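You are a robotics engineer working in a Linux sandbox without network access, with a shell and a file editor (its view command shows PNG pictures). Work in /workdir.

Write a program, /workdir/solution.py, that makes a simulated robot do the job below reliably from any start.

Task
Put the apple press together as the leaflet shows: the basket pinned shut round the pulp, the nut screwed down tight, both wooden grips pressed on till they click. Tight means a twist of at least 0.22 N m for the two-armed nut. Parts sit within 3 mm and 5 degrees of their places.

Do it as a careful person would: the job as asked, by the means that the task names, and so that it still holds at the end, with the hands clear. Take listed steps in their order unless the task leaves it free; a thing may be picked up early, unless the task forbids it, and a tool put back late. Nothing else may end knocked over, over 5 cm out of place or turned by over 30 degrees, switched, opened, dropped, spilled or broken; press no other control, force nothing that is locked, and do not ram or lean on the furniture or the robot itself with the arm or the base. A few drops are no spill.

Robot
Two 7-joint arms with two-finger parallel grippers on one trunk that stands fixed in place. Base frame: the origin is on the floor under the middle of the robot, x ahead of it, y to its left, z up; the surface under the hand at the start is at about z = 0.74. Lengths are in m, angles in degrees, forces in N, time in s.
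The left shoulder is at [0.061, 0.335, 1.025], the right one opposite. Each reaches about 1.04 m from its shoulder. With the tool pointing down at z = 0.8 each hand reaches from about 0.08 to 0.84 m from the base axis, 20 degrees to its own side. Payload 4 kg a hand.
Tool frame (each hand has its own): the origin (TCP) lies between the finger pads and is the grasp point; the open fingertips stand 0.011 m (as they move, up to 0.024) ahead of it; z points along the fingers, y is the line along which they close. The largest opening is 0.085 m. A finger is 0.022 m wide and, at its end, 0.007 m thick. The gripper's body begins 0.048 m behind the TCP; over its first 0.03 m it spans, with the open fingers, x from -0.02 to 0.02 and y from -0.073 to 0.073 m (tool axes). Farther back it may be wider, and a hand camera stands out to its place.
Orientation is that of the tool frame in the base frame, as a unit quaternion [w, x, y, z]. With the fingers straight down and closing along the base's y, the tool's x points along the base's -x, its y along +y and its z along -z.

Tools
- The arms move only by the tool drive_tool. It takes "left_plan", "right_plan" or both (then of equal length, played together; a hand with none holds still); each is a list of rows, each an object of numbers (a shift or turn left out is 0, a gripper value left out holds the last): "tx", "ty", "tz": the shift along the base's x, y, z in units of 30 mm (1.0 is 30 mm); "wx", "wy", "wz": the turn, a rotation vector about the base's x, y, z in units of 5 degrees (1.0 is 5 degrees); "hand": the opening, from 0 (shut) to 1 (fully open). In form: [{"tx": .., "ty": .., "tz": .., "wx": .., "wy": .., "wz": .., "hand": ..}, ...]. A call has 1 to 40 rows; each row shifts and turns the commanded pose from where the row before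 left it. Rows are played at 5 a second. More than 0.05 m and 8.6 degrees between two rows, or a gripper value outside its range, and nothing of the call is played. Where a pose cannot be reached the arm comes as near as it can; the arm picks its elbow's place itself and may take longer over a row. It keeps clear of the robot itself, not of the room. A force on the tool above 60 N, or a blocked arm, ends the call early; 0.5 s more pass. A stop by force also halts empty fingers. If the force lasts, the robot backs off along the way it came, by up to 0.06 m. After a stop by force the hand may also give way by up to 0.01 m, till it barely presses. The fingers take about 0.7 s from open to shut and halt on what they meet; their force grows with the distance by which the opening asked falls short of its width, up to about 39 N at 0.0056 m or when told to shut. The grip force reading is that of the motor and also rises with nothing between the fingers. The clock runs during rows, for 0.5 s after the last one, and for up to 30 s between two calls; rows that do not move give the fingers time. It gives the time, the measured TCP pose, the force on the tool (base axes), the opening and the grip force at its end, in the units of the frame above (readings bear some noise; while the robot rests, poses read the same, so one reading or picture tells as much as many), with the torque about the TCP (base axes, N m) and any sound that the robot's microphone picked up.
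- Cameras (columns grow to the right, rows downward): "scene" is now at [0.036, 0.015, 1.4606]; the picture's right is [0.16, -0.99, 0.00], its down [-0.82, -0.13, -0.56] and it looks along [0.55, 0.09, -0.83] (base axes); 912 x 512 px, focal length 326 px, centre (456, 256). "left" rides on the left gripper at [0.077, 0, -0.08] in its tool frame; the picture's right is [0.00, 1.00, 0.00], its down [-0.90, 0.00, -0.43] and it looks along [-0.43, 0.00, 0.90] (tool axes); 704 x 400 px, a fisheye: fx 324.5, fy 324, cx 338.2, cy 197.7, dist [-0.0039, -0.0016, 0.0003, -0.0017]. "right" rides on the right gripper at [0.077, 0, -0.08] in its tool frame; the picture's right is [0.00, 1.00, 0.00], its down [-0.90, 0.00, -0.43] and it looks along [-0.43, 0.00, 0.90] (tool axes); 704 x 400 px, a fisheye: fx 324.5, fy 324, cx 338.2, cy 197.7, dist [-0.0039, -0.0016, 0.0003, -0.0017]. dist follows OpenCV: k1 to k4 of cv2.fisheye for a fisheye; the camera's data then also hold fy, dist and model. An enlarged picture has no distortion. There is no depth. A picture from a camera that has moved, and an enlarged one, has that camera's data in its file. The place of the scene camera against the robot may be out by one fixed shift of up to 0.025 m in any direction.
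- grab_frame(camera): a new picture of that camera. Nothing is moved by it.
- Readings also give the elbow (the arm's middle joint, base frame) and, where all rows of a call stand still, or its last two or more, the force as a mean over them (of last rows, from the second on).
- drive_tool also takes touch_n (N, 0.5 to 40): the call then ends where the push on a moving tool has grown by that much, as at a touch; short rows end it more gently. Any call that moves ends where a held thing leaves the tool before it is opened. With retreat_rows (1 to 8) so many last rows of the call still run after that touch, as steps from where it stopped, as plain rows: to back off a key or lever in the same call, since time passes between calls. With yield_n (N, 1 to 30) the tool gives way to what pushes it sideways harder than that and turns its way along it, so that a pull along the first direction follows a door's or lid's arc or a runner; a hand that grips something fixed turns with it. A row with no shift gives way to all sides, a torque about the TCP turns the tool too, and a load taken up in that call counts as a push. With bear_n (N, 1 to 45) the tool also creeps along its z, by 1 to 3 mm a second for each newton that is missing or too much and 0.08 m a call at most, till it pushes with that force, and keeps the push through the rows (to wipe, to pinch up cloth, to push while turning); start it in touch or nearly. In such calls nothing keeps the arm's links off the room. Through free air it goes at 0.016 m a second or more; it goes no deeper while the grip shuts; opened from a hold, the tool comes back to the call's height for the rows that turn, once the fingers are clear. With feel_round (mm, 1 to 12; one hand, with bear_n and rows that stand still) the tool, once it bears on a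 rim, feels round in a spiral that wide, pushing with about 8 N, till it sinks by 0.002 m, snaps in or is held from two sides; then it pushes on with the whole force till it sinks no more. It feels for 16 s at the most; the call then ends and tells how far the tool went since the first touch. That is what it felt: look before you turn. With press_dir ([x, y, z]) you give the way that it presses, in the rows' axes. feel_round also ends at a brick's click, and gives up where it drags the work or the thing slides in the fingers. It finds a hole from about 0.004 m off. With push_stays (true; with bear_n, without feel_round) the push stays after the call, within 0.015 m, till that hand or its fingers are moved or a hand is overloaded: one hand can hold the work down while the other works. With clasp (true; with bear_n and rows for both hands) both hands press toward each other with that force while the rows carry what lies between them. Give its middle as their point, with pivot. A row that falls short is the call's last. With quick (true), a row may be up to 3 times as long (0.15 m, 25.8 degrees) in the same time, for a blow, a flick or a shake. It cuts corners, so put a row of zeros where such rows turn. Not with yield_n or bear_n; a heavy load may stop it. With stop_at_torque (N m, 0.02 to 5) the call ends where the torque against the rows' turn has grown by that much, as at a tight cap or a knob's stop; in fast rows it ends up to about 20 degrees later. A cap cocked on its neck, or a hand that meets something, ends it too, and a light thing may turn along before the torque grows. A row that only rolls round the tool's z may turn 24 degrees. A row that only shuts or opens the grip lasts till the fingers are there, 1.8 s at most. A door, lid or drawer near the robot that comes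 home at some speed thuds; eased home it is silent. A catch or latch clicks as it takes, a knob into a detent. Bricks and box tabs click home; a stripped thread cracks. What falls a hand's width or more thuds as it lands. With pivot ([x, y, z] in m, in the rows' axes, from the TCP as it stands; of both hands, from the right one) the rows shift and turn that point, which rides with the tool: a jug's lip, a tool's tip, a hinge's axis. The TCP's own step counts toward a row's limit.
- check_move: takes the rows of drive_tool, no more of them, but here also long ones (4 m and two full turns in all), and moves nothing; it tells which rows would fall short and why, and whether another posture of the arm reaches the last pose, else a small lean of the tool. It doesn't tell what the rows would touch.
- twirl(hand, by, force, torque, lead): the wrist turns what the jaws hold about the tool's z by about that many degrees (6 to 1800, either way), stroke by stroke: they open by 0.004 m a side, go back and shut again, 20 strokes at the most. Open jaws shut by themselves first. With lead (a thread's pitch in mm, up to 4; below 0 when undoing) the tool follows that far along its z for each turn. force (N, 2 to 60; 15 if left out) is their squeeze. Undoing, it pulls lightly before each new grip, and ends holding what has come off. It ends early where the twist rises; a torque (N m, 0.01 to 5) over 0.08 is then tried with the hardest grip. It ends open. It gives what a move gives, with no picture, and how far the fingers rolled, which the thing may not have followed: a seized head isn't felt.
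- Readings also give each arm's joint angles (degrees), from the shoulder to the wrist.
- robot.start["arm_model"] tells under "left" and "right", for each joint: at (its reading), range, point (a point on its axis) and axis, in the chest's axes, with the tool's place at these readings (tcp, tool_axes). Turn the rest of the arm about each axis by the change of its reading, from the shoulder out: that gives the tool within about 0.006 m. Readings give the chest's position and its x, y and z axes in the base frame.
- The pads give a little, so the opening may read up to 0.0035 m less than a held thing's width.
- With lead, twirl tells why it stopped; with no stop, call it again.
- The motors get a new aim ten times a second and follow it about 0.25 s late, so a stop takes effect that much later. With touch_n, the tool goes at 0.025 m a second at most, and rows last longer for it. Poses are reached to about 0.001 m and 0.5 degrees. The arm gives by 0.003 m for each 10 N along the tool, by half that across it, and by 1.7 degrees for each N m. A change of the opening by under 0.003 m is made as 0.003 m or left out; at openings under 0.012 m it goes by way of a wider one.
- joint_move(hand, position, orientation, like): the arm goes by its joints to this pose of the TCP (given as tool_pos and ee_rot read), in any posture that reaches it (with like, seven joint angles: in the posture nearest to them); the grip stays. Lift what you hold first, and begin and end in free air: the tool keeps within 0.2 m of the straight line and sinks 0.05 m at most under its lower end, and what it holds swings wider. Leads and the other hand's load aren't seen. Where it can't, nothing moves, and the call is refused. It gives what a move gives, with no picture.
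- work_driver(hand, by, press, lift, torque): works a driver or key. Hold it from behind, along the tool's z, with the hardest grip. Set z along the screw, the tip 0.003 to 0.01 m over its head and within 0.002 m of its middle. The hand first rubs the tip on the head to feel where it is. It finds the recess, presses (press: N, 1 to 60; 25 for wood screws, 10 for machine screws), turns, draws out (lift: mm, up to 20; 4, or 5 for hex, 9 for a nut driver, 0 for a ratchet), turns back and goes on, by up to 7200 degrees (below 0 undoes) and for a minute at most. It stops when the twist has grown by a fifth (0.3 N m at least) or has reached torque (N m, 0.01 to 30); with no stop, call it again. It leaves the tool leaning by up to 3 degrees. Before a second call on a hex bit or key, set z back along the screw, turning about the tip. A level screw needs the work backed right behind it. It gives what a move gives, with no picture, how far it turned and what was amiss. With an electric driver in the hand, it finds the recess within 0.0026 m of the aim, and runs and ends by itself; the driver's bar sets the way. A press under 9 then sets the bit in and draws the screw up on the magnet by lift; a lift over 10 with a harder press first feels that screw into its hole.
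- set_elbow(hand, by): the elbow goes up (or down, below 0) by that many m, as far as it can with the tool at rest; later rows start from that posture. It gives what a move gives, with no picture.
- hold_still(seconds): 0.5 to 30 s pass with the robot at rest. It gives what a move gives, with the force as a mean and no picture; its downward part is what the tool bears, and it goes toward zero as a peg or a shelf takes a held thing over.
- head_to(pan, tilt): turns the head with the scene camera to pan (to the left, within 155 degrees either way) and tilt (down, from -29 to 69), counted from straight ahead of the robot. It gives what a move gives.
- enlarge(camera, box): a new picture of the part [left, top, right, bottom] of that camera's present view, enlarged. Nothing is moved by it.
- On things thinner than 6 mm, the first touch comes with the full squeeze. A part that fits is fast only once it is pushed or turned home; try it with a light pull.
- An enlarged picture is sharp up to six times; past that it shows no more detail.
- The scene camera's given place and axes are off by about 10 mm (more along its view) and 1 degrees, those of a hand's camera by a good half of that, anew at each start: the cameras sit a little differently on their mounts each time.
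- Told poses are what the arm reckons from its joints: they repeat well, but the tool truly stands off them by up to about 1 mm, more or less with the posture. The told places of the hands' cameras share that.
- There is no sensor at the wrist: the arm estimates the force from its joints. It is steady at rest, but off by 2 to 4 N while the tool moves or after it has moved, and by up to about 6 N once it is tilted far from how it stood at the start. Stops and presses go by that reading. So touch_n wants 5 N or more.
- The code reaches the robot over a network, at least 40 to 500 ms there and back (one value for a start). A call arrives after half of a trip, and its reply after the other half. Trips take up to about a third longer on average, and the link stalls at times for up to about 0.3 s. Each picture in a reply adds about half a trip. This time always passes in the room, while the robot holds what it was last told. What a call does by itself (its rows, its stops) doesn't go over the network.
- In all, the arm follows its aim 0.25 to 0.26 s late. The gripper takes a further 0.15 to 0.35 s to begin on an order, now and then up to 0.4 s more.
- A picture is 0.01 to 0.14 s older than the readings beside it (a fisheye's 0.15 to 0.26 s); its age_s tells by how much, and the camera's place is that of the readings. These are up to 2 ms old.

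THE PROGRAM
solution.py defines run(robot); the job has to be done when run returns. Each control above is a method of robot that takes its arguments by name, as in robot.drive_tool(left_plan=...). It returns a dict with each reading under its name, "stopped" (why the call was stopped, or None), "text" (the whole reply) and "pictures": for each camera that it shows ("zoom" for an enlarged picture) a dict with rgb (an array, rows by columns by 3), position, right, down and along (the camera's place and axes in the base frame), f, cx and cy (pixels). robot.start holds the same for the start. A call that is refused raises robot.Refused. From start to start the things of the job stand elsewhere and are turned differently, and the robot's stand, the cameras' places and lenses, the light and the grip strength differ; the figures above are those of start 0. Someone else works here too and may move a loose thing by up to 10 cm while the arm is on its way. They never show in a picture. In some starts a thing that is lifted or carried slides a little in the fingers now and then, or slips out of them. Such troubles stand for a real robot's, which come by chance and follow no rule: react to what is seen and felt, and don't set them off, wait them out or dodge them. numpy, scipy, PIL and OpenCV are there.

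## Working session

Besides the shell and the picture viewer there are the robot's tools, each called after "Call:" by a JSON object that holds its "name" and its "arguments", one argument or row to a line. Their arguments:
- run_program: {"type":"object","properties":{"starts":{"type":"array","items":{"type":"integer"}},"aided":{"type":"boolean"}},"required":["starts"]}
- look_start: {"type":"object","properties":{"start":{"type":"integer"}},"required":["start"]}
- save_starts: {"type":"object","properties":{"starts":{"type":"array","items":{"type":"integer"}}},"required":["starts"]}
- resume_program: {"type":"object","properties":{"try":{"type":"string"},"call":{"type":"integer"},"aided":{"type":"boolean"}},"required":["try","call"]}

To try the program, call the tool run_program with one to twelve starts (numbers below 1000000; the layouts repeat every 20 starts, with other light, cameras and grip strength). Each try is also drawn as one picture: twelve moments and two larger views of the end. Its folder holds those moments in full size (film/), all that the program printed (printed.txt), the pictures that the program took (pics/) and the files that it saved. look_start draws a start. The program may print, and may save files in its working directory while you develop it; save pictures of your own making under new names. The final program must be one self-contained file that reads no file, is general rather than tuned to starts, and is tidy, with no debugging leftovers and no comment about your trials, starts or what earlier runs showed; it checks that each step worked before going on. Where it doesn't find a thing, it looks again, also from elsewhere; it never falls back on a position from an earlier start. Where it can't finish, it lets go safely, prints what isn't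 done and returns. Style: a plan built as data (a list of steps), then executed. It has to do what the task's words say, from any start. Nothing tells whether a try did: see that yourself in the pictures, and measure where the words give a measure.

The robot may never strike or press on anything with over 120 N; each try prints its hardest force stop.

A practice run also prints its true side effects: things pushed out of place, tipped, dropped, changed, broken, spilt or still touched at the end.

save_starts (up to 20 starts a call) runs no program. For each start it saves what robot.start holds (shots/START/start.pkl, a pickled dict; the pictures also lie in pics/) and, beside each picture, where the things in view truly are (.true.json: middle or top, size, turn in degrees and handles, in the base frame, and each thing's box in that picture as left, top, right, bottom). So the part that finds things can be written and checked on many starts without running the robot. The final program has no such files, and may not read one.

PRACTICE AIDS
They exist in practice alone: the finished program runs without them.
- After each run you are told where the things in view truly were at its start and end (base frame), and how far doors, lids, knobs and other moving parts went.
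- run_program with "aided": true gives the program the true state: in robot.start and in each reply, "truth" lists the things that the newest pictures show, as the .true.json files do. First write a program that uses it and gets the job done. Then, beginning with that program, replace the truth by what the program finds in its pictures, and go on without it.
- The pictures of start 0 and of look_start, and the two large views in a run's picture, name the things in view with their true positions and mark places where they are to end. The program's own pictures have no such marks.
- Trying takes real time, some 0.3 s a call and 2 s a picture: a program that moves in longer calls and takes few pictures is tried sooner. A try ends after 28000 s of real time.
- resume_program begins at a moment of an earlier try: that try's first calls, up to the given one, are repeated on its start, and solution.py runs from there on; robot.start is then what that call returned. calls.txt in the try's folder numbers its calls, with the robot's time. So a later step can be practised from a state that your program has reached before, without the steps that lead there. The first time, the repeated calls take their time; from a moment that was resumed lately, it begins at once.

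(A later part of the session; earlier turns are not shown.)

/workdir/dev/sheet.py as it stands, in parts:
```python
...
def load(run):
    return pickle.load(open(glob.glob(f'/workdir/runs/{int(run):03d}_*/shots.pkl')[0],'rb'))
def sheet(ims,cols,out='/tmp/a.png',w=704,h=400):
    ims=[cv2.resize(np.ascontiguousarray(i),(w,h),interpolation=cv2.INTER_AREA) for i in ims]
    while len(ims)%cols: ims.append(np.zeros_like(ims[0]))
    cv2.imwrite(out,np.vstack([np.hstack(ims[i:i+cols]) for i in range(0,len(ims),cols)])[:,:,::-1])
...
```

```bash
cd /workdir; cat dev/base0.py; cat dev/t.py; cat dev/sheet.py; cat dev/geo.py
```

```text
import numpy as np, cv2, pickle
from scipy.spatial.transform import Rotation as Rot
np.set_printoptions(precision=4,suppress=True,linewidth=200)
DOWN=np.diag([-1.,1,-1])
def Rz(a): return Rot.from_euler('z',a,degrees=True).as_matrix()
def Ry(a): return Rot.from_euler('y',a,degrees=True).as_matrix()
def Rx(a): return Rot.from_euler('x',a,degrees=True).as_matrix()
def ori(yaw,pitch=0,roll=0): return Rz(yaw)@DOWN@Ry(pitch)@Rx(roll)
def log(*a):
    with open("log.txt","a") as f: print(*a,file=f)
class Bot:
    def __init__(s,robot):
        s.robot=robot; s.r=robot.start; s.shots=[]; s.cmd={h:s.pose(h) for h in ('left','right')}; s.truth=robot.start.get('truth')
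    def call(s,name,**k):
        r=getattr(s.robot,name)(**k)
        if 'left_tool_pos' in r: s.r=r
        if r.get('truth'): s.truth=r['truth']
        return r
    def pose(s,h):
        q=s.r[h+'_ee_rot']; return np.array(s.r[h+'_tool_pos']),Rot.from_quat([*q[1:],q[0]]).as_matrix()
    def move(s,h,p=None,R=None,step=0.04,turn=8.,grip=None,still=0,**k):
        p0,R0=s.cmd[h]
        p=p0 if p is None else np.array(p,float); R=R0 if R is None else R
        w=Rot.from_matrix(R@R0.T).as_rotvec(degrees=True); d=p-p0
        n=max(1,int(np.ceil(np.linalg.norm(d)/step)),int(np.ceil(np.linalg.norm(w)/turn)))
        row=dict(tx=d[0]/n/.03,ty=d[1]/n/.03,tz=d[2]/n/.03,wx=w[0]/n/5,wy=w[1]/n/5,wz=w[2]/n/5)
        row={a:float(b) for a,b in row.items()}
        if grip is not None: row['hand']=grip/0.085
        rows=[row]*n+[{'tx':0.}]*still
        for i in range(0,len(rows),40):
            r=s.call('drive_tool',**{h+'_plan':rows[i:i+40]},**k)
            if r['stopped']: break
        s.cmd[h]=s.pose(h) if r['stopped'] else (p,R)
        s.show(h,'move',p)
        return r
    def show(s,h,tag='',p=None):
        r=s.r; q,R=s.pose(h)
        extra=[l for l in r['text'].split('\n') if not l.startswith(('left_','right_','chest','head','time_s','left joints','right joints'))]
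        log(f"{r['time_s']:6.1f} {tag} {h[0]} {q} err {'' if p is None else np.round((q-p)*1000,1)} yaw {np.degrees(np.arctan2(-R[1,0],-R[0,0])):.1f} F {r[h+'_ft_force']} M {r[h+'_moment']} w {r[h+'_grip_width']} gf {r[h+'_grasp_force']} j7 {r[h+'_joint angles'][6]} {[e[:170] for e in extra]}")
    def grip(s,h,w):
        r=s.call('drive_tool',**{h+'_plan':[{'hand':w/0.085}]}); s.show(h,'grip'); return r
    def shot(s,cam,box=None,tag=''):
        r=s.call('grab_frame',camera=cam) if box is None else s.call('enlarge',camera=cam,box=[int(b) for b in box])
        p=dict(r['pictures'][cam if box is None else 'zoom']); p['cam']=cam; p['tag']=tag
        if cam!='scene': p['tool']=s.pose(cam)
        s.shots.append(p); return p
    def dump(s): pickle.dump(s.shots,open('shots.pkl','wb'))
    def thing(s,name,i=0): return [t for t in s.truth if name in t['name']][i]
    def look(s,h,P,half,tag=''):
        p,R=s.pose(h); c=p+R@np.array([.077,0,-.08]); A=R@np.array([[0,1,0],[-.9022,0,-.4313],[-.4313,0,.9022]]).T
        q=(np.array(P)-c)@A; r=np.hypot(q[0],q[1]); t=np.arctan2(r,q[2]); u=338.2+324.5*t*q[0]/r; v=197.7+324*t*q[1]/r
        k=max(20,324.5*half/np.linalg.norm(q))
        return s.shot(h,[max(0,u-k),max(0,v-k),min(704,u+k),min(400,v+k)],tag)
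    def exact(s,h,p,R=None,**k):
        s.move(h,p,R,still=2,**k)
    def see(s,h,P,half,names):
        s.look(h,P,half); log('   T pan',[(t['centre'],t['yaw']) for t in s.truth if 'pan' in t['name']])
        for t in s.truth:
            if names in t['name'] and (t['centre'][2]>.78 or 'pan' in names): log('   T',t['name'],t['centre'],t['yaw'],t['tilt'],t['foot_top_z'])
exec(open('p1_shapes.py').read())
import geo,time,json,pickle
from geo import V,load,sheet
SH={'iron':PAN,'black':BLACK_HALF,'red eyes':RED_HALF,'brass':PIN,'disc':DISC,'spacer':SPACER,'washer':WASHER,'nut':NUT,'grip':GRIP,'holder':HOLDER,'leaflet':LEAFLET}
for k,s in SH.items(): print(k,len(s.quads),len(s.points),end='; ')
def draw(v,s,T,up=2):
    eye=carry(inverse(T),v.c); a=((eye-s.points)*s.left).sum(1)>0; b=((eye-s.points)*s.right).sum(1)>0
    k=(a!=b)|(a&b&((s.left*s.right).sum(1)<.9)); P=s.points[k]; vis=~s.hides(eye,P)
    im=cv2.resize(v.rgb,None,fx=up,fy=up,interpolation=cv2.INTER_CUBIC)
    for (x,y),sil in zip(v.proj(carry(T,P[vis])),(a!=b)[k][vis]): cv2.circle(im,(int((x+.5)*up),int((y+.5)*up)),2,(0,255,255) if sil else (255,255,0),-1)
    return im
S=load(4); dL=np.load('d0L.npy'); dR=np.load('d0R.npy'); S8=load(8)
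ims=[draw(V(S[0],dL),PAN,pose([.5277,.1114,.7407],Z*167))[:1200,200:1200],draw(V(S[10],dL),PAN,pose([.5277,.1114,.7407],Z*167))[100:1300,200:1300],
 draw(V(S[23],dL),RED_HALF,pose([.41734,.32826,.7407],Z*161.5)),draw(V(S[16],dL),BLACK_HALF,pose([.5623,.3289,.7407],Z*34.4)),
 draw(V(S[59],dR),NUT,pose([.3254,-.1415,.7416],Z*-92.5))[100:1400,100:1400],draw(V(S[63],dR),GRIP,pose([.4772,-.25095,.7416]))[300:1300,200:1200]]
sheet(ims,3,w=620,h=620)
import sys,pickle,cv2,numpy as np,glob
def load(run):
    return pickle.load(open(glob.glob(f'/workdir/runs/{int(run):03d}_*/shots.pkl')[0],'rb'))
def sheet(ims,cols,out='/tmp/a.png',w=704,h=400):
    ims=[cv2.resize(np.ascontiguousarray(i),(w,h),interpolation=cv2.INTER_AREA) for i in ims]
    while len(ims)%cols: ims.append(np.zeros_like(ims[0]))
    cv2.imwrite(out,np.vstack([np.hstack(ims[i:i+cols]) for i in range(0,len(ims),cols)])[:,:,::-1])
if __name__=='__main__':
    S=load(sys.argv[1]); idx=[int(i) for i in sys.argv[3].split(',')] if len(sys.argv)>3 else range(len(S))
    sheet([S[i]['rgb'] for i in idx],int(sys.argv[2]))
import numpy as np, cv2, pickle, glob
from scipy.spatial.transform import Rotation as Rot
from scipy.optimize import least_squares
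from sheet import load, sheet
np.set_printoptions(precision=4,suppress=True,linewidth=200)
class V:
    def __init__(s,p,d=np.zeros(6)):
        s.p=p; s.rgb=p['rgb']; s.set(d)
    def set(s,d):
        p=s.p; R=np.array([p['right'],p['down'],p['along']]).T
        u,_,vt=np.linalg.svd(R); R=u@vt
        s.c=p['position']+R@d[:3]; s.R=R@Rot.from_rotvec(d[3:]).as_matrix(); return s
    def proj(s,P):
        p=s.p; q=(np.asarray(P)-s.c)@s.R
        if p.get('model')=='fisheye':
            r=np.hypot(q[...,0],q[...,1]); t=np.arctan2(r,q[...,2]); k=p['dist']
            g=t*(1+k[0]*t**2+k[1]*t**4+k[2]*t**6+k[3]*t**8)/np.maximum(r,1e-12)
        else: g=1/q[...,2]
        return np.stack([p['cx']+p['f']*q[...,0]*g,p['cy']+p.get('fy',p['f'])*q[...,1]*g],-1)
    def ray(s,uv):
        p=s.p; uv=np.asarray(uv,float); x=(uv[...,0]-p['cx'])/p['f']; y=(uv[...,1]-p['cy'])/p.get('fy',p['f'])
        if p.get('model')=='fisheye':
            rd=np.hypot(x,y); t=rd.copy(); k=p['dist']
            for _ in range(6): t=rd/(1+k[0]*t**2+k[1]*t**4+k[2]*t**6+k[3]*t**8)
            g=np.sin(t)/np.maximum(rd,1e-12); d=np.stack([x*g,y*g,np.cos(t)],-1)
        else:
            d=np.stack([x,y,np.ones_like(x)],-1); d/=np.linalg.norm(d,axis=-1,keepdims=True)
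        return d@s.R.T
    def at(s,uv,z):
        d=s.ray(uv); return s.c+d*((z-s.c[2])/d[...,2])[...,None]
    def top(s,c,z,half,n=600,yaw=0):
        g=(np.arange(n)-(n-1)/2)*2*half/n; a=np.radians(yaw)
        X,Y=g[None,:]+0*g[:,None],-g[:,None]+0*g[None,:]
        P=np.stack([c[0]+X*np.cos(a)-Y*np.sin(a),c[1]+X*np.sin(a)+Y*np.cos(a),z+0*X],-1)
        uv=s.proj(P).astype(np.float32); return cv2.remap(s.rgb,uv[...,0],uv[...,1],cv2.INTER_CUBIC)
def siftcal(S,verbose=True):
    sift=cv2.SIFT_create(1500,contrastThreshold=0.02); F=[sift.detectAndCompute(cv2.cvtColor(p['rgb'],cv2.COLOR_RGB2GRAY),None) for p in S]
    Vs=[V(p) for p in S]; M=[]; bf=cv2.BFMatcher()
    for i in range(len(S)):
        for j in range(i):
            if np.linalg.norm(Vs[i].c-Vs[j].c)<0.03: continue
            m=[a for a,b in bf.knnMatch(F[i][1],F[j][1],k=2) if a.distance<0.7*b.distance]
            if len(m)<15: continue
            a=np.array([F[i][0][x.queryIdx].pt for x in m]); b=np.array([F[j][0][x.trainIdx].pt for x in m])
            ok=np.linalg.norm(a-b,axis=1)>4
            M.append((i,j,a[ok],b[ok]))
    def res(d):
        for v in Vs: v.set(d)
        out=[]
        for i,j,a,b in M:
            ra,rb=Vs[i].ray(a),Vs[j].ray(b); t=Vs[i].c-Vs[j].c; t=t/np.linalg.norm(t)
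            n=np.cross(t,ra); n/=np.linalg.norm(n,axis=1,keepdims=True); out.append((n*rb).sum(1)*400)
        return np.concatenate(out)
    d=np.zeros(6)
    for fs in (8,2,.7): d=least_squares(res,d,loss='cauchy',f_scale=fs,x_scale=[.001]*3+[.003]*3).x
    r=res(d)
    if verbose: print(len(r),'med',np.median(abs(r)),d[:3]*1000,np.degrees(d[3:]))
    return d
def edges(v,P,Q,reach,mode='any'):
    """P points, Q points a bit along the tangent (ccw) -> target uv, normal, ok"""
    uv=v.proj(P); t=v.proj(Q)-uv; t/=np.linalg.norm(t,axis=1,keepdims=True); n=np.stack([-t[:,1],t[:,0]],1)
    s=np.arange(-reach-3,reach+3.01,.5)
    if not hasattr(v,'sm'): v.sm=cv2.GaussianBlur(v.rgb.astype(np.float32),(0,0),.8)
    X=(uv[:,None]+n[:,None]*s[None,:,None]).astype(np.float32)
    pr=cv2.remap(v.sm,X[...,0],X[...,1],cv2.INTER_LINEAR,borderMode=cv2.BORDER_REPLICATE)
    g=np.linalg.norm(pr[:,2:]-pr[:,:-2],axis=2); g=np.pad(g,((0,0),(1,1)))
    sc=g*(abs(s)<=reach)
    if mode=='sil':
        gr=(pr[...,1]-pr[...,0])/(pr[...,1]+pr[...,0]+10); sc=sc*(np.roll(gr,-5,1)>0.02)*(np.roll(gr,5,1)<0.02)
    k=np.clip(sc.argmax(1),1,len(s)-2); i=np.arange(len(P)); a,b,c=g[i,k-1],g[i,k],g[i,k+1]
    off=s[k]+.25*(a-c)/np.minimum(a-2*b+c,-1e-6)
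    ok=(sc[i,k]>4)&(b>=a)&(b>=c)
    return uv+n*off[:,None],n,ok
def circ(c,r,a): return np.stack([c[0]+r*np.cos(a),c[1]+r*np.sin(a),c[2]+0*a],1)
def fit(Vs,model,x0,reaches=(12,6,3,2),mode='any',prior=None,show=True):
    """model(x,view,da)-> points; may set the mount"""
    x=np.array(x0,float)
    for reach in reaches:
        E=[edges(v,model(x,v,0),model(x,v,1e-3),reach,mode) for v in Vs]
        def res(x):
            r=[((v.proj(model(x,v,0))-u)*n).sum(1)[ok] for v,(u,n,ok) in zip(Vs,E)]
            if prior is not None: r.append(prior(x))
            return np.concatenate(r)
        x=least_squares(res,x,loss='cauchy',f_scale=max(reach/5,.4),x_scale=1e-3).x
    r=res(x)
    if show: print('n',len(r),'med %.2f'%np.median(abs(r)),x*1000)
    return x
```

View /workdir/start0/pics/000_scene.png

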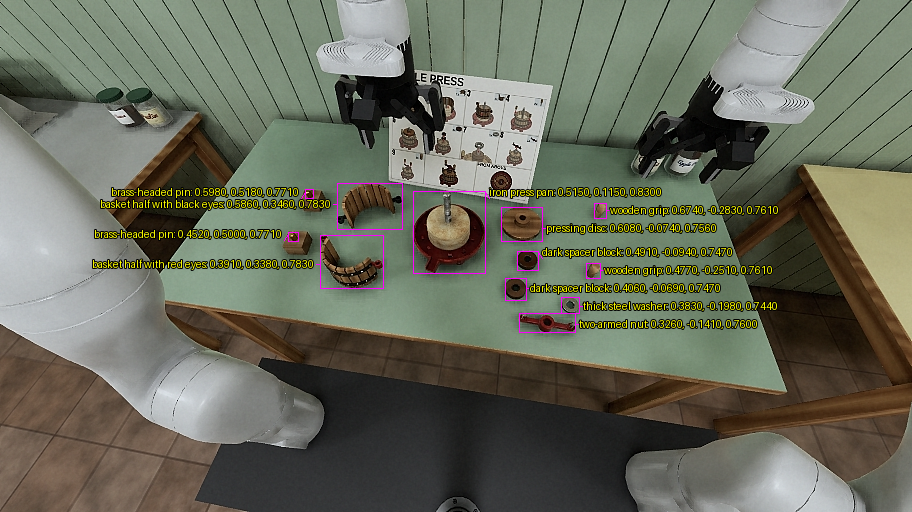

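```bash
cd /workdir/dev; cat e1.py aid.py e2.py; python -c "
from sheet import *
S=load(8)
print(len(S)); print([(i,s['cam'],s['tag'],s['rgb'].shape,int(s['f'])) for i,s in enumerate(S)])
rm=__import__('os').system('rm -f /tmp/a.png')
sheet([s['rgb'] for s in S[:24]],6,w=320,h=320)
"
```

```text
def u(a): return np.array([np.cos(np.radians(a)),np.sin(np.radians(a)),0])
Z=np.array([0,0,1.])
def tip(w): return .024-(.0572-np.sqrt(.0575**2-(w/2-.0058)**2))
def flat(t): return np.array([*t['centre'][:2],0])
def near(b,name,p): return min([t for t in b.truth if name in t['name']],key=lambda t:np.linalg.norm(np.array(t['centre'])-p))
def pick(b,h,t,grasp,w,half):
    name=t['name']
    for k in range(5):
        g,R=grasp(t)
        b.move(h,g*[1,1,0]+Z*1.0,R,grip=w+.022); b.exact(h,g+Z*.08,R); b.look(h,t['centre'],half*1.5,'hover '+name)
        t2=near(b,name,t['centre'])
        if np.linalg.norm(flat(t2)-flat(t))>.003: log('  T MOVED',t2); t=t2; continue
        b.exact(h,g,R,step=.02); b.grip(h,0)
        b.move(h,g+Z*.045,R,step=.01); b.exact(h,g+Z*.22,R,step=.03)
        b.look(h,np.array(t['centre'])+Z*.22,half,'held '+name); t2=near(b,name,np.array(t['centre'])+Z*.22); log('  T held',name,(np.array(t2['centre'])-t['centre']-Z*.22)*1000,t2['yaw']-t['yaw'],t2['tilt'],b.r[h+'_grip_width'])
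        if b.r[h+'_grip_width']>.003: return t2
        b.shot(h); t=near(b,name,t['centre'])
def run(robot):
    b=Bot(robot); T0=b.truth
    def centre():
        pan=b.thing('pan'); back=pan['yaw']+90; return flat(pan)+.0131*u(back),back
    C,back=centre()
    b.move('right',[0.45,-0.3,1.08],ori(-90))
    for name,side in (('black',0),('red',180)):
        def grasp(t):
            n=t['yaw']+90; c=flat(t)-.028*u(n); R=ori(n+90-side,25)
            return c+.0602*u(n)+Z*(.825-.009)-R[:,2]*tip(.0075)+.0034*u(n-90-side),R
        pick(b,'left',[t for t in T0 if name in t['name']][0],grasp,.008,.09)
        R2=ori(back+90,25); g2=C+.0602*u(back+side)+Z*(.825-.009)-R2[:,2]*tip(.0075)+.0034*u(back-90); o=u(back+side)
        b.exact('left',g2+Z*.2+.012*o,R2,step=.03); b.see('left',C+Z*.9,.11,name); b.move('left',g2+Z*.1+.012*o,R2,step=.03)
        b.move('left',g2+Z*.05+.012*o,R2,step=.005,touch_n=6); b.exact('left',g2+Z*.05,R2,step=.005); b.see('left',C+Z*.83,.11,name)
        b.move('left',g2+Z*.02,R2,step=.002,touch_n=5); b.see('left',C+Z*.83,.11,name)
        b.grip('left',.025); b.move('left',b.pose('left')[0]+Z*.13); b.move('left',C+[0,.04,1.0],ori(back+90,25),still=2); b.see('left',C+Z*.83,.12,name)
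    for t,side in zip([t for t in T0 if 'brass' in t['name']],(90,-90)):
        pick(b,'left',t,lambda t:(flat(t)+Z*(.798-.015+tip(.015)),ori(180)),.015,.035)
        R=ori(back+180+side); g=C+.08*u(back+side)+Z*(.77+.073+.022-.015+tip(.015))
        b.move('left',g*[1,1,0]+Z*1.02,R); b.exact('left',g+Z*.038,R); b.see('left',g-Z*.02,.04,'brass')
        b.move('left',g-Z*.005,R,step=.002,touch_n=6); b.see('left',g-Z*.03,.04,'brass')
        b.grip('left',.035); b.move('left',g*[1,1,0]+Z*1.02,still=2); b.see('left',C+Z*.83,.12,'ask')
    b.move('left',[.4,.45,1.05],ori(150))
    zb=.83
    for name,i,h,w,depth,pitch in (('disc',0,.032,.04,.013,25),('spacer',0,.015,.05,.012,0),('spacer',1,.015,.05,.012,0),('washer',0,.008,.038,.0065,0)):
        t=[t for t in T0 if name in t['name']][i]; R=ori(-90,pitch); off=Z*(h-depth)-R[:,2]*tip(w)
        pick(b,'right',t,lambda t:(flat(t)+Z*.74+off,R),w,w*.7+.03*(name=='disc'))
        b.move('right',C+off+Z*.96,R); b.exact('right',C+off+Z*.927,R); b.see('right',C+Z*.93,.06,name)
        b.move('right',C+off+Z*(zb-.006),R,step=.004,touch_n=6); b.see('right',C+Z*zb,.06,name); 
        b.grip('right',w+.012); b.move('right',C+off+Z*.98); b.see('right',C+Z*zb,.1,name); zb+=h
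    t=[t for t in T0 if 'nut' in t['name']][0]; off=Z*(.024-.014+tip(.031))
    pick(b,'right',t,lambda t:(flat(t)+Z*.74+off,ori(t['yaw'])),.031,.07)
    R=ori(-30); b.move('right',C+off+Z*.96,R); b.exact('right',C+off+Z*.927,R); b.see('right',C+Z*.93,.07,'nut')
    b.move('right',C+off+Z*.9,R,step=.002,touch_n=5); b.see('right',C+Z*.93,.07,'nut')
    r=b.call('drive_tool',right_plan=[{'wz':-3.,'tz':-.003/24/.03}]*16); b.cmd['right']=b.pose('right'); b.show('right','turn'); b.see('right',C+Z*.93,.07,'nut')
    b.grip('right',.045); b.exact('right',b.pose('right')[0]+Z*.02); b.see('right',C+Z*.93,.07,'nut')
    b.dump()
def u(a): return np.array([np.cos(np.radians(a)),np.sin(np.radians(a)),0])
Z=np.array([0,0,1.])
def tip(w): return .024-(.0572-np.sqrt(.0575**2-(w/2-.0058)**2))
def flat(t): return np.array([*t['centre'][:2],0])
def near(b,name,p): return min([t for t in b.truth if name in t['name']],key=lambda t:np.linalg.norm(np.array(t['centre'])-p))
def pick(b,h,t,grasp,w,half):
    name=t['name']
    for k in range(5):
        g,R=grasp(t)
        b.move(h,g*[1,1,0]+Z*1.0,R,grip=w+.022); b.exact(h,g+Z*.08,R); b.look(h,t['centre'],half*1.5,'hover '+name)
        t2=near(b,name,t['centre'])
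        if np.linalg.norm(flat(t2)-flat(t))>.003: log('  T MOVED',t2); t=t2; continue
        b.exact(h,g,R,step=.02); b.grip(h,0)
        b.move(h,g+Z*.045,R,step=.01); b.exact(h,g+Z*.22,R,step=.03)
        b.look(h,np.array(t['centre'])+Z*.22,half,'held '+name); t2=near(b,name,np.array(t['centre'])+Z*.22); log('  T held',name,(np.array(t2['centre'])-t['centre']-Z*.22)*1000,t2['yaw']-t['yaw'],t2['tilt'],b.r[h+'_grip_width'])
        if b.r[h+'_grip_width']>.003: return t2
        b.shot(h); t=near(b,name,t['centre'])
def run(robot):
    b=Bot(robot); C=np.array([.528,.112,0])
    for P,mode in (([.5,.156,.922],0),([.557,.068,.922],1)):
        P=np.array(P); off=Z*(.042-.02+tip(.024))
        b.move('right',P+off+Z*.06,grip=.045); b.exact('right',P+off); b.grip('right',0)
        for f in (12,16,20,25,30):
            if mode: b.move('right',P+off-Z*.015,step=.001,touch_n=f)
            else: b.call('drive_tool',right_plan=[{'tx':0.}]*5,bear_n=f); b.cmd['right']=b.pose('right'); b.show('right','turn')
            c='click' in b.r['text']; b.see('right',P+Z*.02,.04,'grip')
            if c: break
        b.grip('right',.045); b.move('right',P+off+Z*.06,still=2); b.see('right',C+Z*.92,.1,'grip')
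    b.move('right',[.4,-.1,1.0],ori(-90)); b.move('right',[.45,-.05,.85],ori(-90,-50),still=2); b.look('right',C+Z*.85,.12)
    b.shot('scene',[405,175,495,280])
    b.dump()
51
[(0, 'left', 'hover basket half with black eyes', (704, 704, 3), 464), (1, 'left', 'held basket half with black eyes', (704, 704, 3), 460), (2, 'left', '', (704, 704, 3), 601), (3, 'left', '', (704, 704, 3), 238), (4, 'left', '', (704, 704, 3), 164), (5, 'left', '', (704, 704, 3), 687), (6, 'left', 'hover basket half with red eyes', (704, 704, 3), 460), (7, 'left', 'held basket half with red eyes', (704, 704, 3), 452), (8, 'left', '', (704, 704, 3), 593), (9, 'left', '', (704, 704, 3), 234), (10, 'left', '', (704, 704, 3), 164), (11, 'left', '', (704, 704, 3), 692), (12, 'left', 'hover brass-headed pin', (704, 704, 3), 1330), (13, 'left', 'held brass-headed pin', (704, 704, 3), 1308), (14, 'left', '', (704, 704, 3), 1315), (15, 'left', '', (704, 704, 3), 1084), (16, 'left', '', (704, 704, 3), 802), (17, 'left', 'hover brass-headed pin', (704, 704, 3), 1328), (18, 'left', 'held brass-headed pin', (704, 704, 3), 1290), (19, 'left', '', (704, 704, 3), 1315), (20, 'left', '', (704, 704, 3), 1051), (21, 'left', '', (704, 704, 3), 803), (22, 'right', 'hover pressing disc', (704, 704, 3), 722), (23, 'right', 'held pressing disc', (704, 704, 3), 636), (24, 'right', '', (704, 704, 3), 700), (25, 'right', '', (704, 704, 3), 714), (26, 'right', '', (704, 704, 3), 940), (27, 'right', 'hover dark spacer block', (704, 704, 3), 1215), (28, 'right', 'held dark spacer block', (704, 704, 3), 1105), (29, 'right', '', (704, 704, 3), 582), (30, 'right', '', (704, 704, 3), 596), (31, 'right', '', (704, 704, 3), 692), (32, 'right', 'hover dark spacer block', (704, 704, 3), 1224), (33, 'right', 'held dark spacer block',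 (704, 704, 3), 1107), (34, 'right', '', (704, 704, 3), 582), (35, 'right', '', (704, 704, 3), 596), (36, 'right', '', (704, 704, 3), 643), (37, 'right', 'hover thick steel washer', (704, 704, 3), 1671), (38, 'right', 'held thick steel washer', (704, 704, 3), 1554), (39, 'right', '', (400, 704, 3), 324), (40, 'right', 'hover thick steel washer', (704, 704, 3), 1671), (41, 'right', 'held thick steel washer', (704, 704, 3), 1554), (42, 'right', '', (704, 704, 3), 589), (43, 'right', '', (704, 704, 3), 601), (44, 'right', '', (704, 704, 3), 590), (45, 'right', 'hover two-armed nut', (704, 704, 3), 490), (46, 'right', 'held two-armed nut', (704, 704, 3), 453), (47, 'right', '', (704, 704, 3), 517), (48, 'right', '', (704, 704, 3), 459), (49, 'right', '', (704, 704, 3), 451), (50, 'right', '', (704, 704, 3), 534)]
```

View /tmp/a.png

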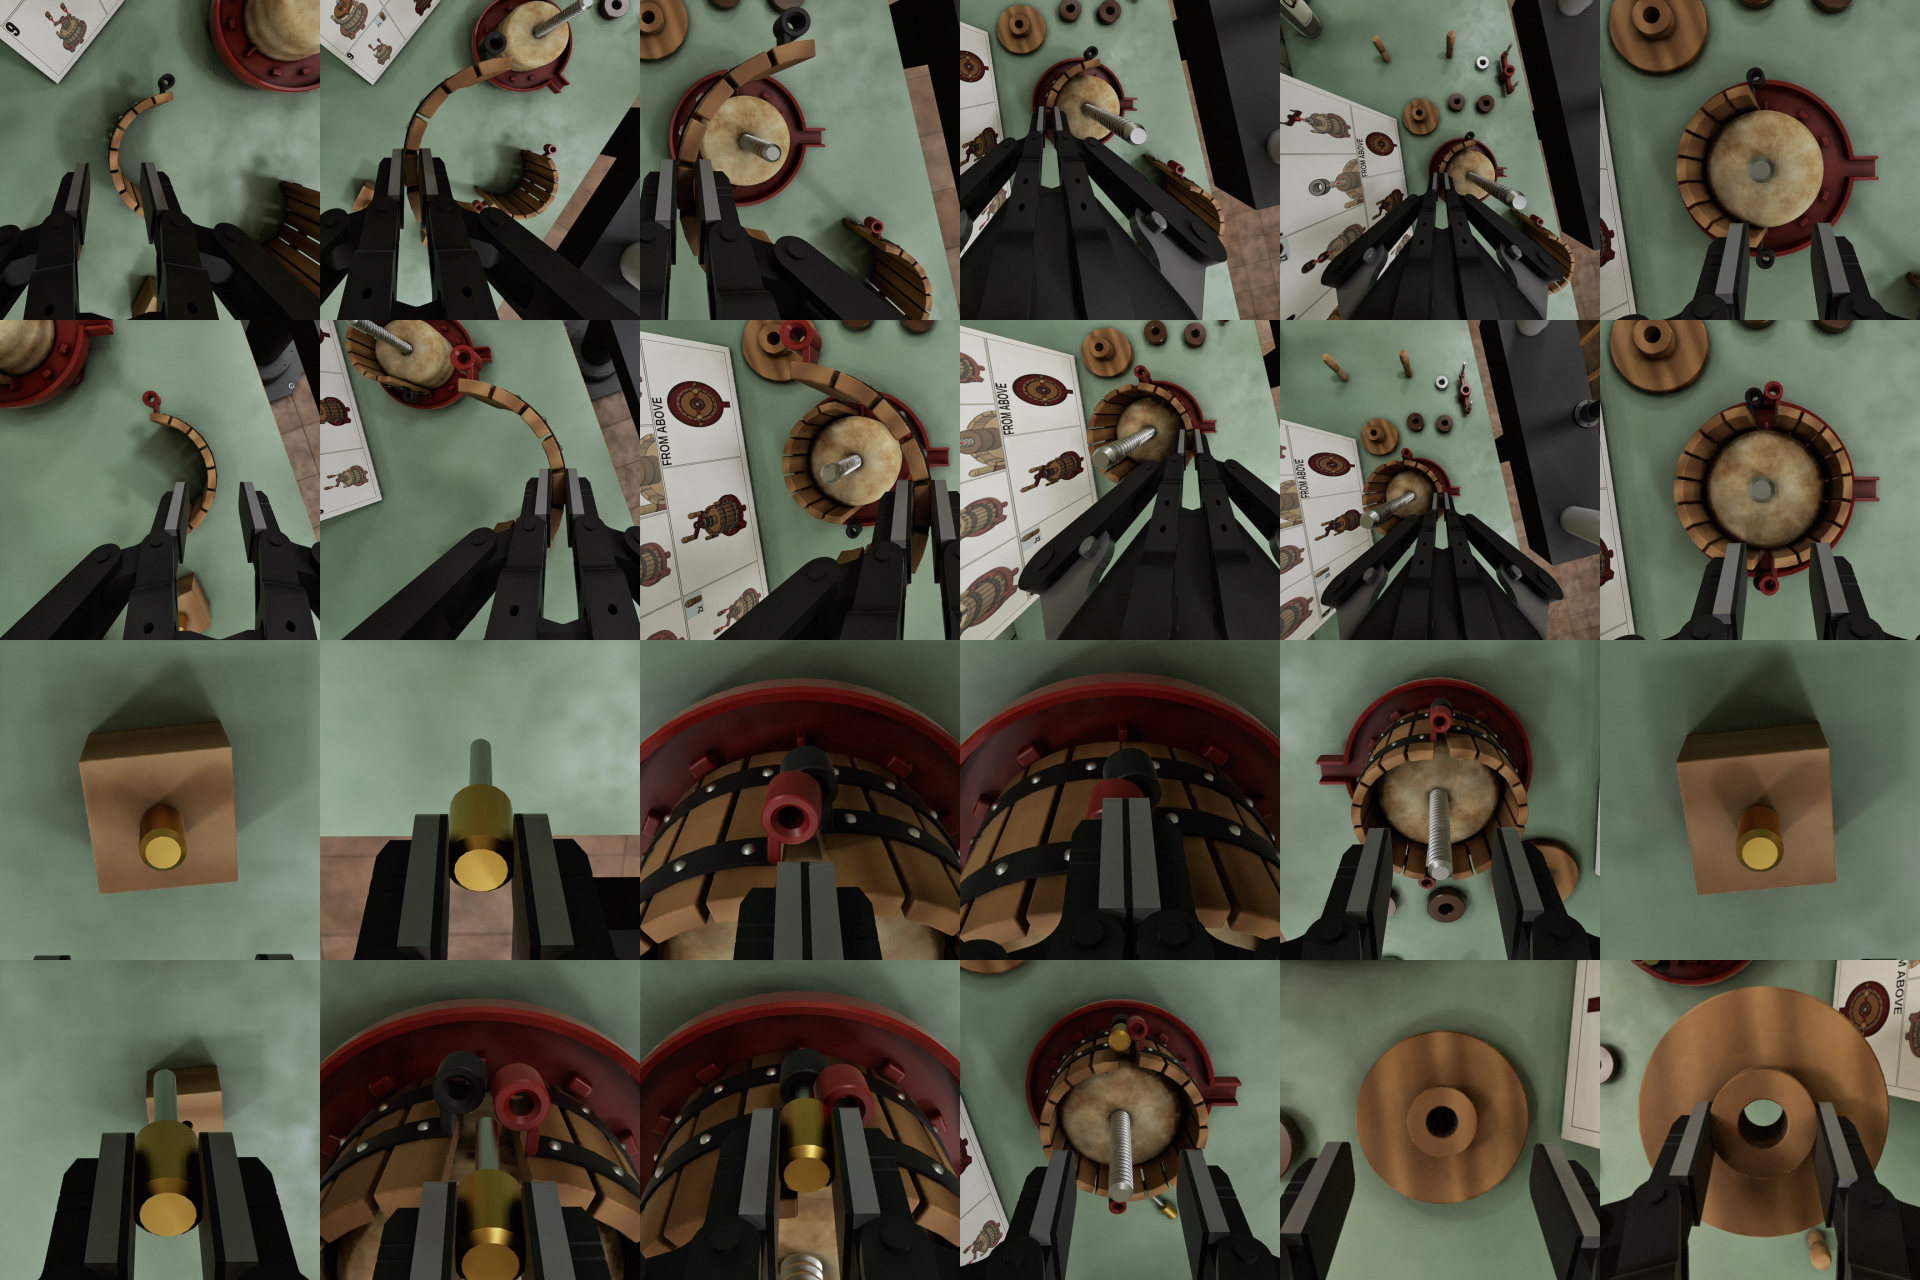

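```bash
cd /workdir/dev; python -c "
from sheet import *
S=load(8)
sheet([s['rgb'] for s in S[24:48]],6,w=320,h=320,out='/tmp/a.png')
import pickle
ims=[]
for i in range(0,20,2):
    s=pickle.load(open(f'../shots/{i}/start.pkl','rb'))
    ims+= [s['pictures']['left']['rgb'],s['pictures']['right']['rgb']]
sheet(ims,4,w=480,h=273,out='/tmp/b.png')
print(s.keys()); print({k:v for k,v in s['pictures']['left'].items() if k!='rgb'})
"; cat ../shots/3/pics/000_scene.true.json | head -c 2500
```

```text
dict_keys(['stopped', 'text', 'time_s', 'left_tool_pos', 'left_ee_rot', 'left_ft_force', 'left_moment', 'left_grip_width', 'left_grasp_force', 'left_joint angles', 'left_elbow', 'right_tool_pos', 'right_ee_rot', 'right_ft_force', 'right_moment', 'right_grip_width', 'right_grasp_force', 'right_joint angles', 'right_elbow', 'chest position', 'chest axes', 'head pan, tilt', 'pictures', 'arm_model'])
{'position': array([0.414 , 0.2312, 1.1045]), 'right': array([ 3.e-04,  1.e+00, -1.e-03]), 'down': array([9.033e-01, 2.000e-04, 4.292e-01]), 'along': array([ 0.4292, -0.001 , -0.9033]), 'f': 324.5, 'cx': 338.2, 'cy': 197.7, 'fy': 324.0, 'dist': array([-0.0039, -0.0016,  0.0003, -0.0017]), 'model': 'fisheye', 'age_s': 0.202}
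{"time_s": 0.0, "things": [{"name": "iron press pan", "centre": [0.537, 0.101, 0.83], "size": [0.18, 0.209, 0.181], "yaw": -106.0, "tilt": 0, "foot_top_z": [0.74, 0.921], "box": [480, 196, 566, 287]}, {"name": "basket half with black eyes", "centre": [0.517, 0.34, 0.783], "size": [0.176, 0.072, 0.085], "yaw": -91.0, "tilt": 0, "foot_top_z": [0.74, 0.825], "box": [373, 194, 446, 248]}, {"name": "basket half with red eyes", "centre": [0.352, 0.274, 0.783], "size": [0.176, 0.072, 0.085], "yaw": 87.0, "tilt": 0, "foot_top_z": [0.74, 0.825], "box": [375, 252, 454, 315]}, {"name": "pressing disc", "centre": [0.62, -0.103, 0.756], "size": [0.108, 0.105, 0.032], "yaw": -109.0, "tilt": 0, "foot_top_z": [0.74, 0.772], "box": [591, 237, 643, 280]}, {"name": "thick steel washer", "centre": [0.47, -0.239, 0.744], "size": [0.038, 0.036, 0.008], "yaw": -57.0, "tilt": 0, "foot_top_z": [0.74, 0.748], "box": [663, 330, 686, 350]}, {"name": "brass-headed pin", "centre": [0.412, 0.478, 0.771], "size": [0.015, 0.015, 0.054], "yaw": -53.0, "tilt": 0, "foot_top_z": [0.744, 0.798], "box": [332, 228, 341, 239]}, {"name": "dark spacer block", "centre": [0.489, -0.062, 0.747], "size": [0.05, 0.05, 0.015], "yaw": -72.0, "tilt": 0, "foot_top_z": [0.74, 0.755], "box": [573, 287, 599, 312]}, {"name": "brass-headed pin", "centre": [0.627, 0.366, 0.771], "size": [0.015, 0.015, 0.054], "yaw": -85.0, "tilt": 0, "foot_top_z": [0.744, 0.798], "box": [422, 179, 429, 189]}, {"name": "dark spacer block", "centre": [0.405, -0.107, 0.747], "size": [0.05, 0.05, 0.015], "yaw": -68.0, "tilt": 0, "foot_top_z": [0.74, 0.755], "box": [586, 330, 615, 357]}, {"name": "two-armed nut", "centre": [0.329, -0.134, 0.76], "size": [0.122, 0.03, 0.04], "yaw": -93.0, "tilt": 0, "foot_top_z": [0.74, 0.78], "box": [574, 365, 646,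 403]}, {"name": "wooden grip", "centre": [0.54, -0.207, 0.761], "size": [0.024, 0.024, 0.042], "yaw": -107.0, "tilt": 0, "foot_top_z": [0.74, 0.782], "box": [655, 292, 674, 310]}, {"name": "wooden grip", "centre": [0.492, -0.167, 0.761], "size": [0.024, 0.024, 0.042], "yaw": -54.0, "tilt": 0, "foot_top_z": [0.74, 0.782], "box": [632, 305, 651, 323]}, {"name": "pin holder", "centre": [0.627, 0.366, 0.758], "size": [0.05, 0.05, 0.036], "yaw": -85.0, "tilt": 0, "foot_top_z": [0.74, 0.776], "box": [412, 178, 439, 204]}, {"name": "leaflet", "centre": [0.837, 0.069, 0.873], "size": [0.42, 0.193, 0.265], "yaw": -94.0, "tilt": 0, "foot_top_z": [0.74, 1.005], "box": [475, 52, 703, 229]}, {"name": "p
```

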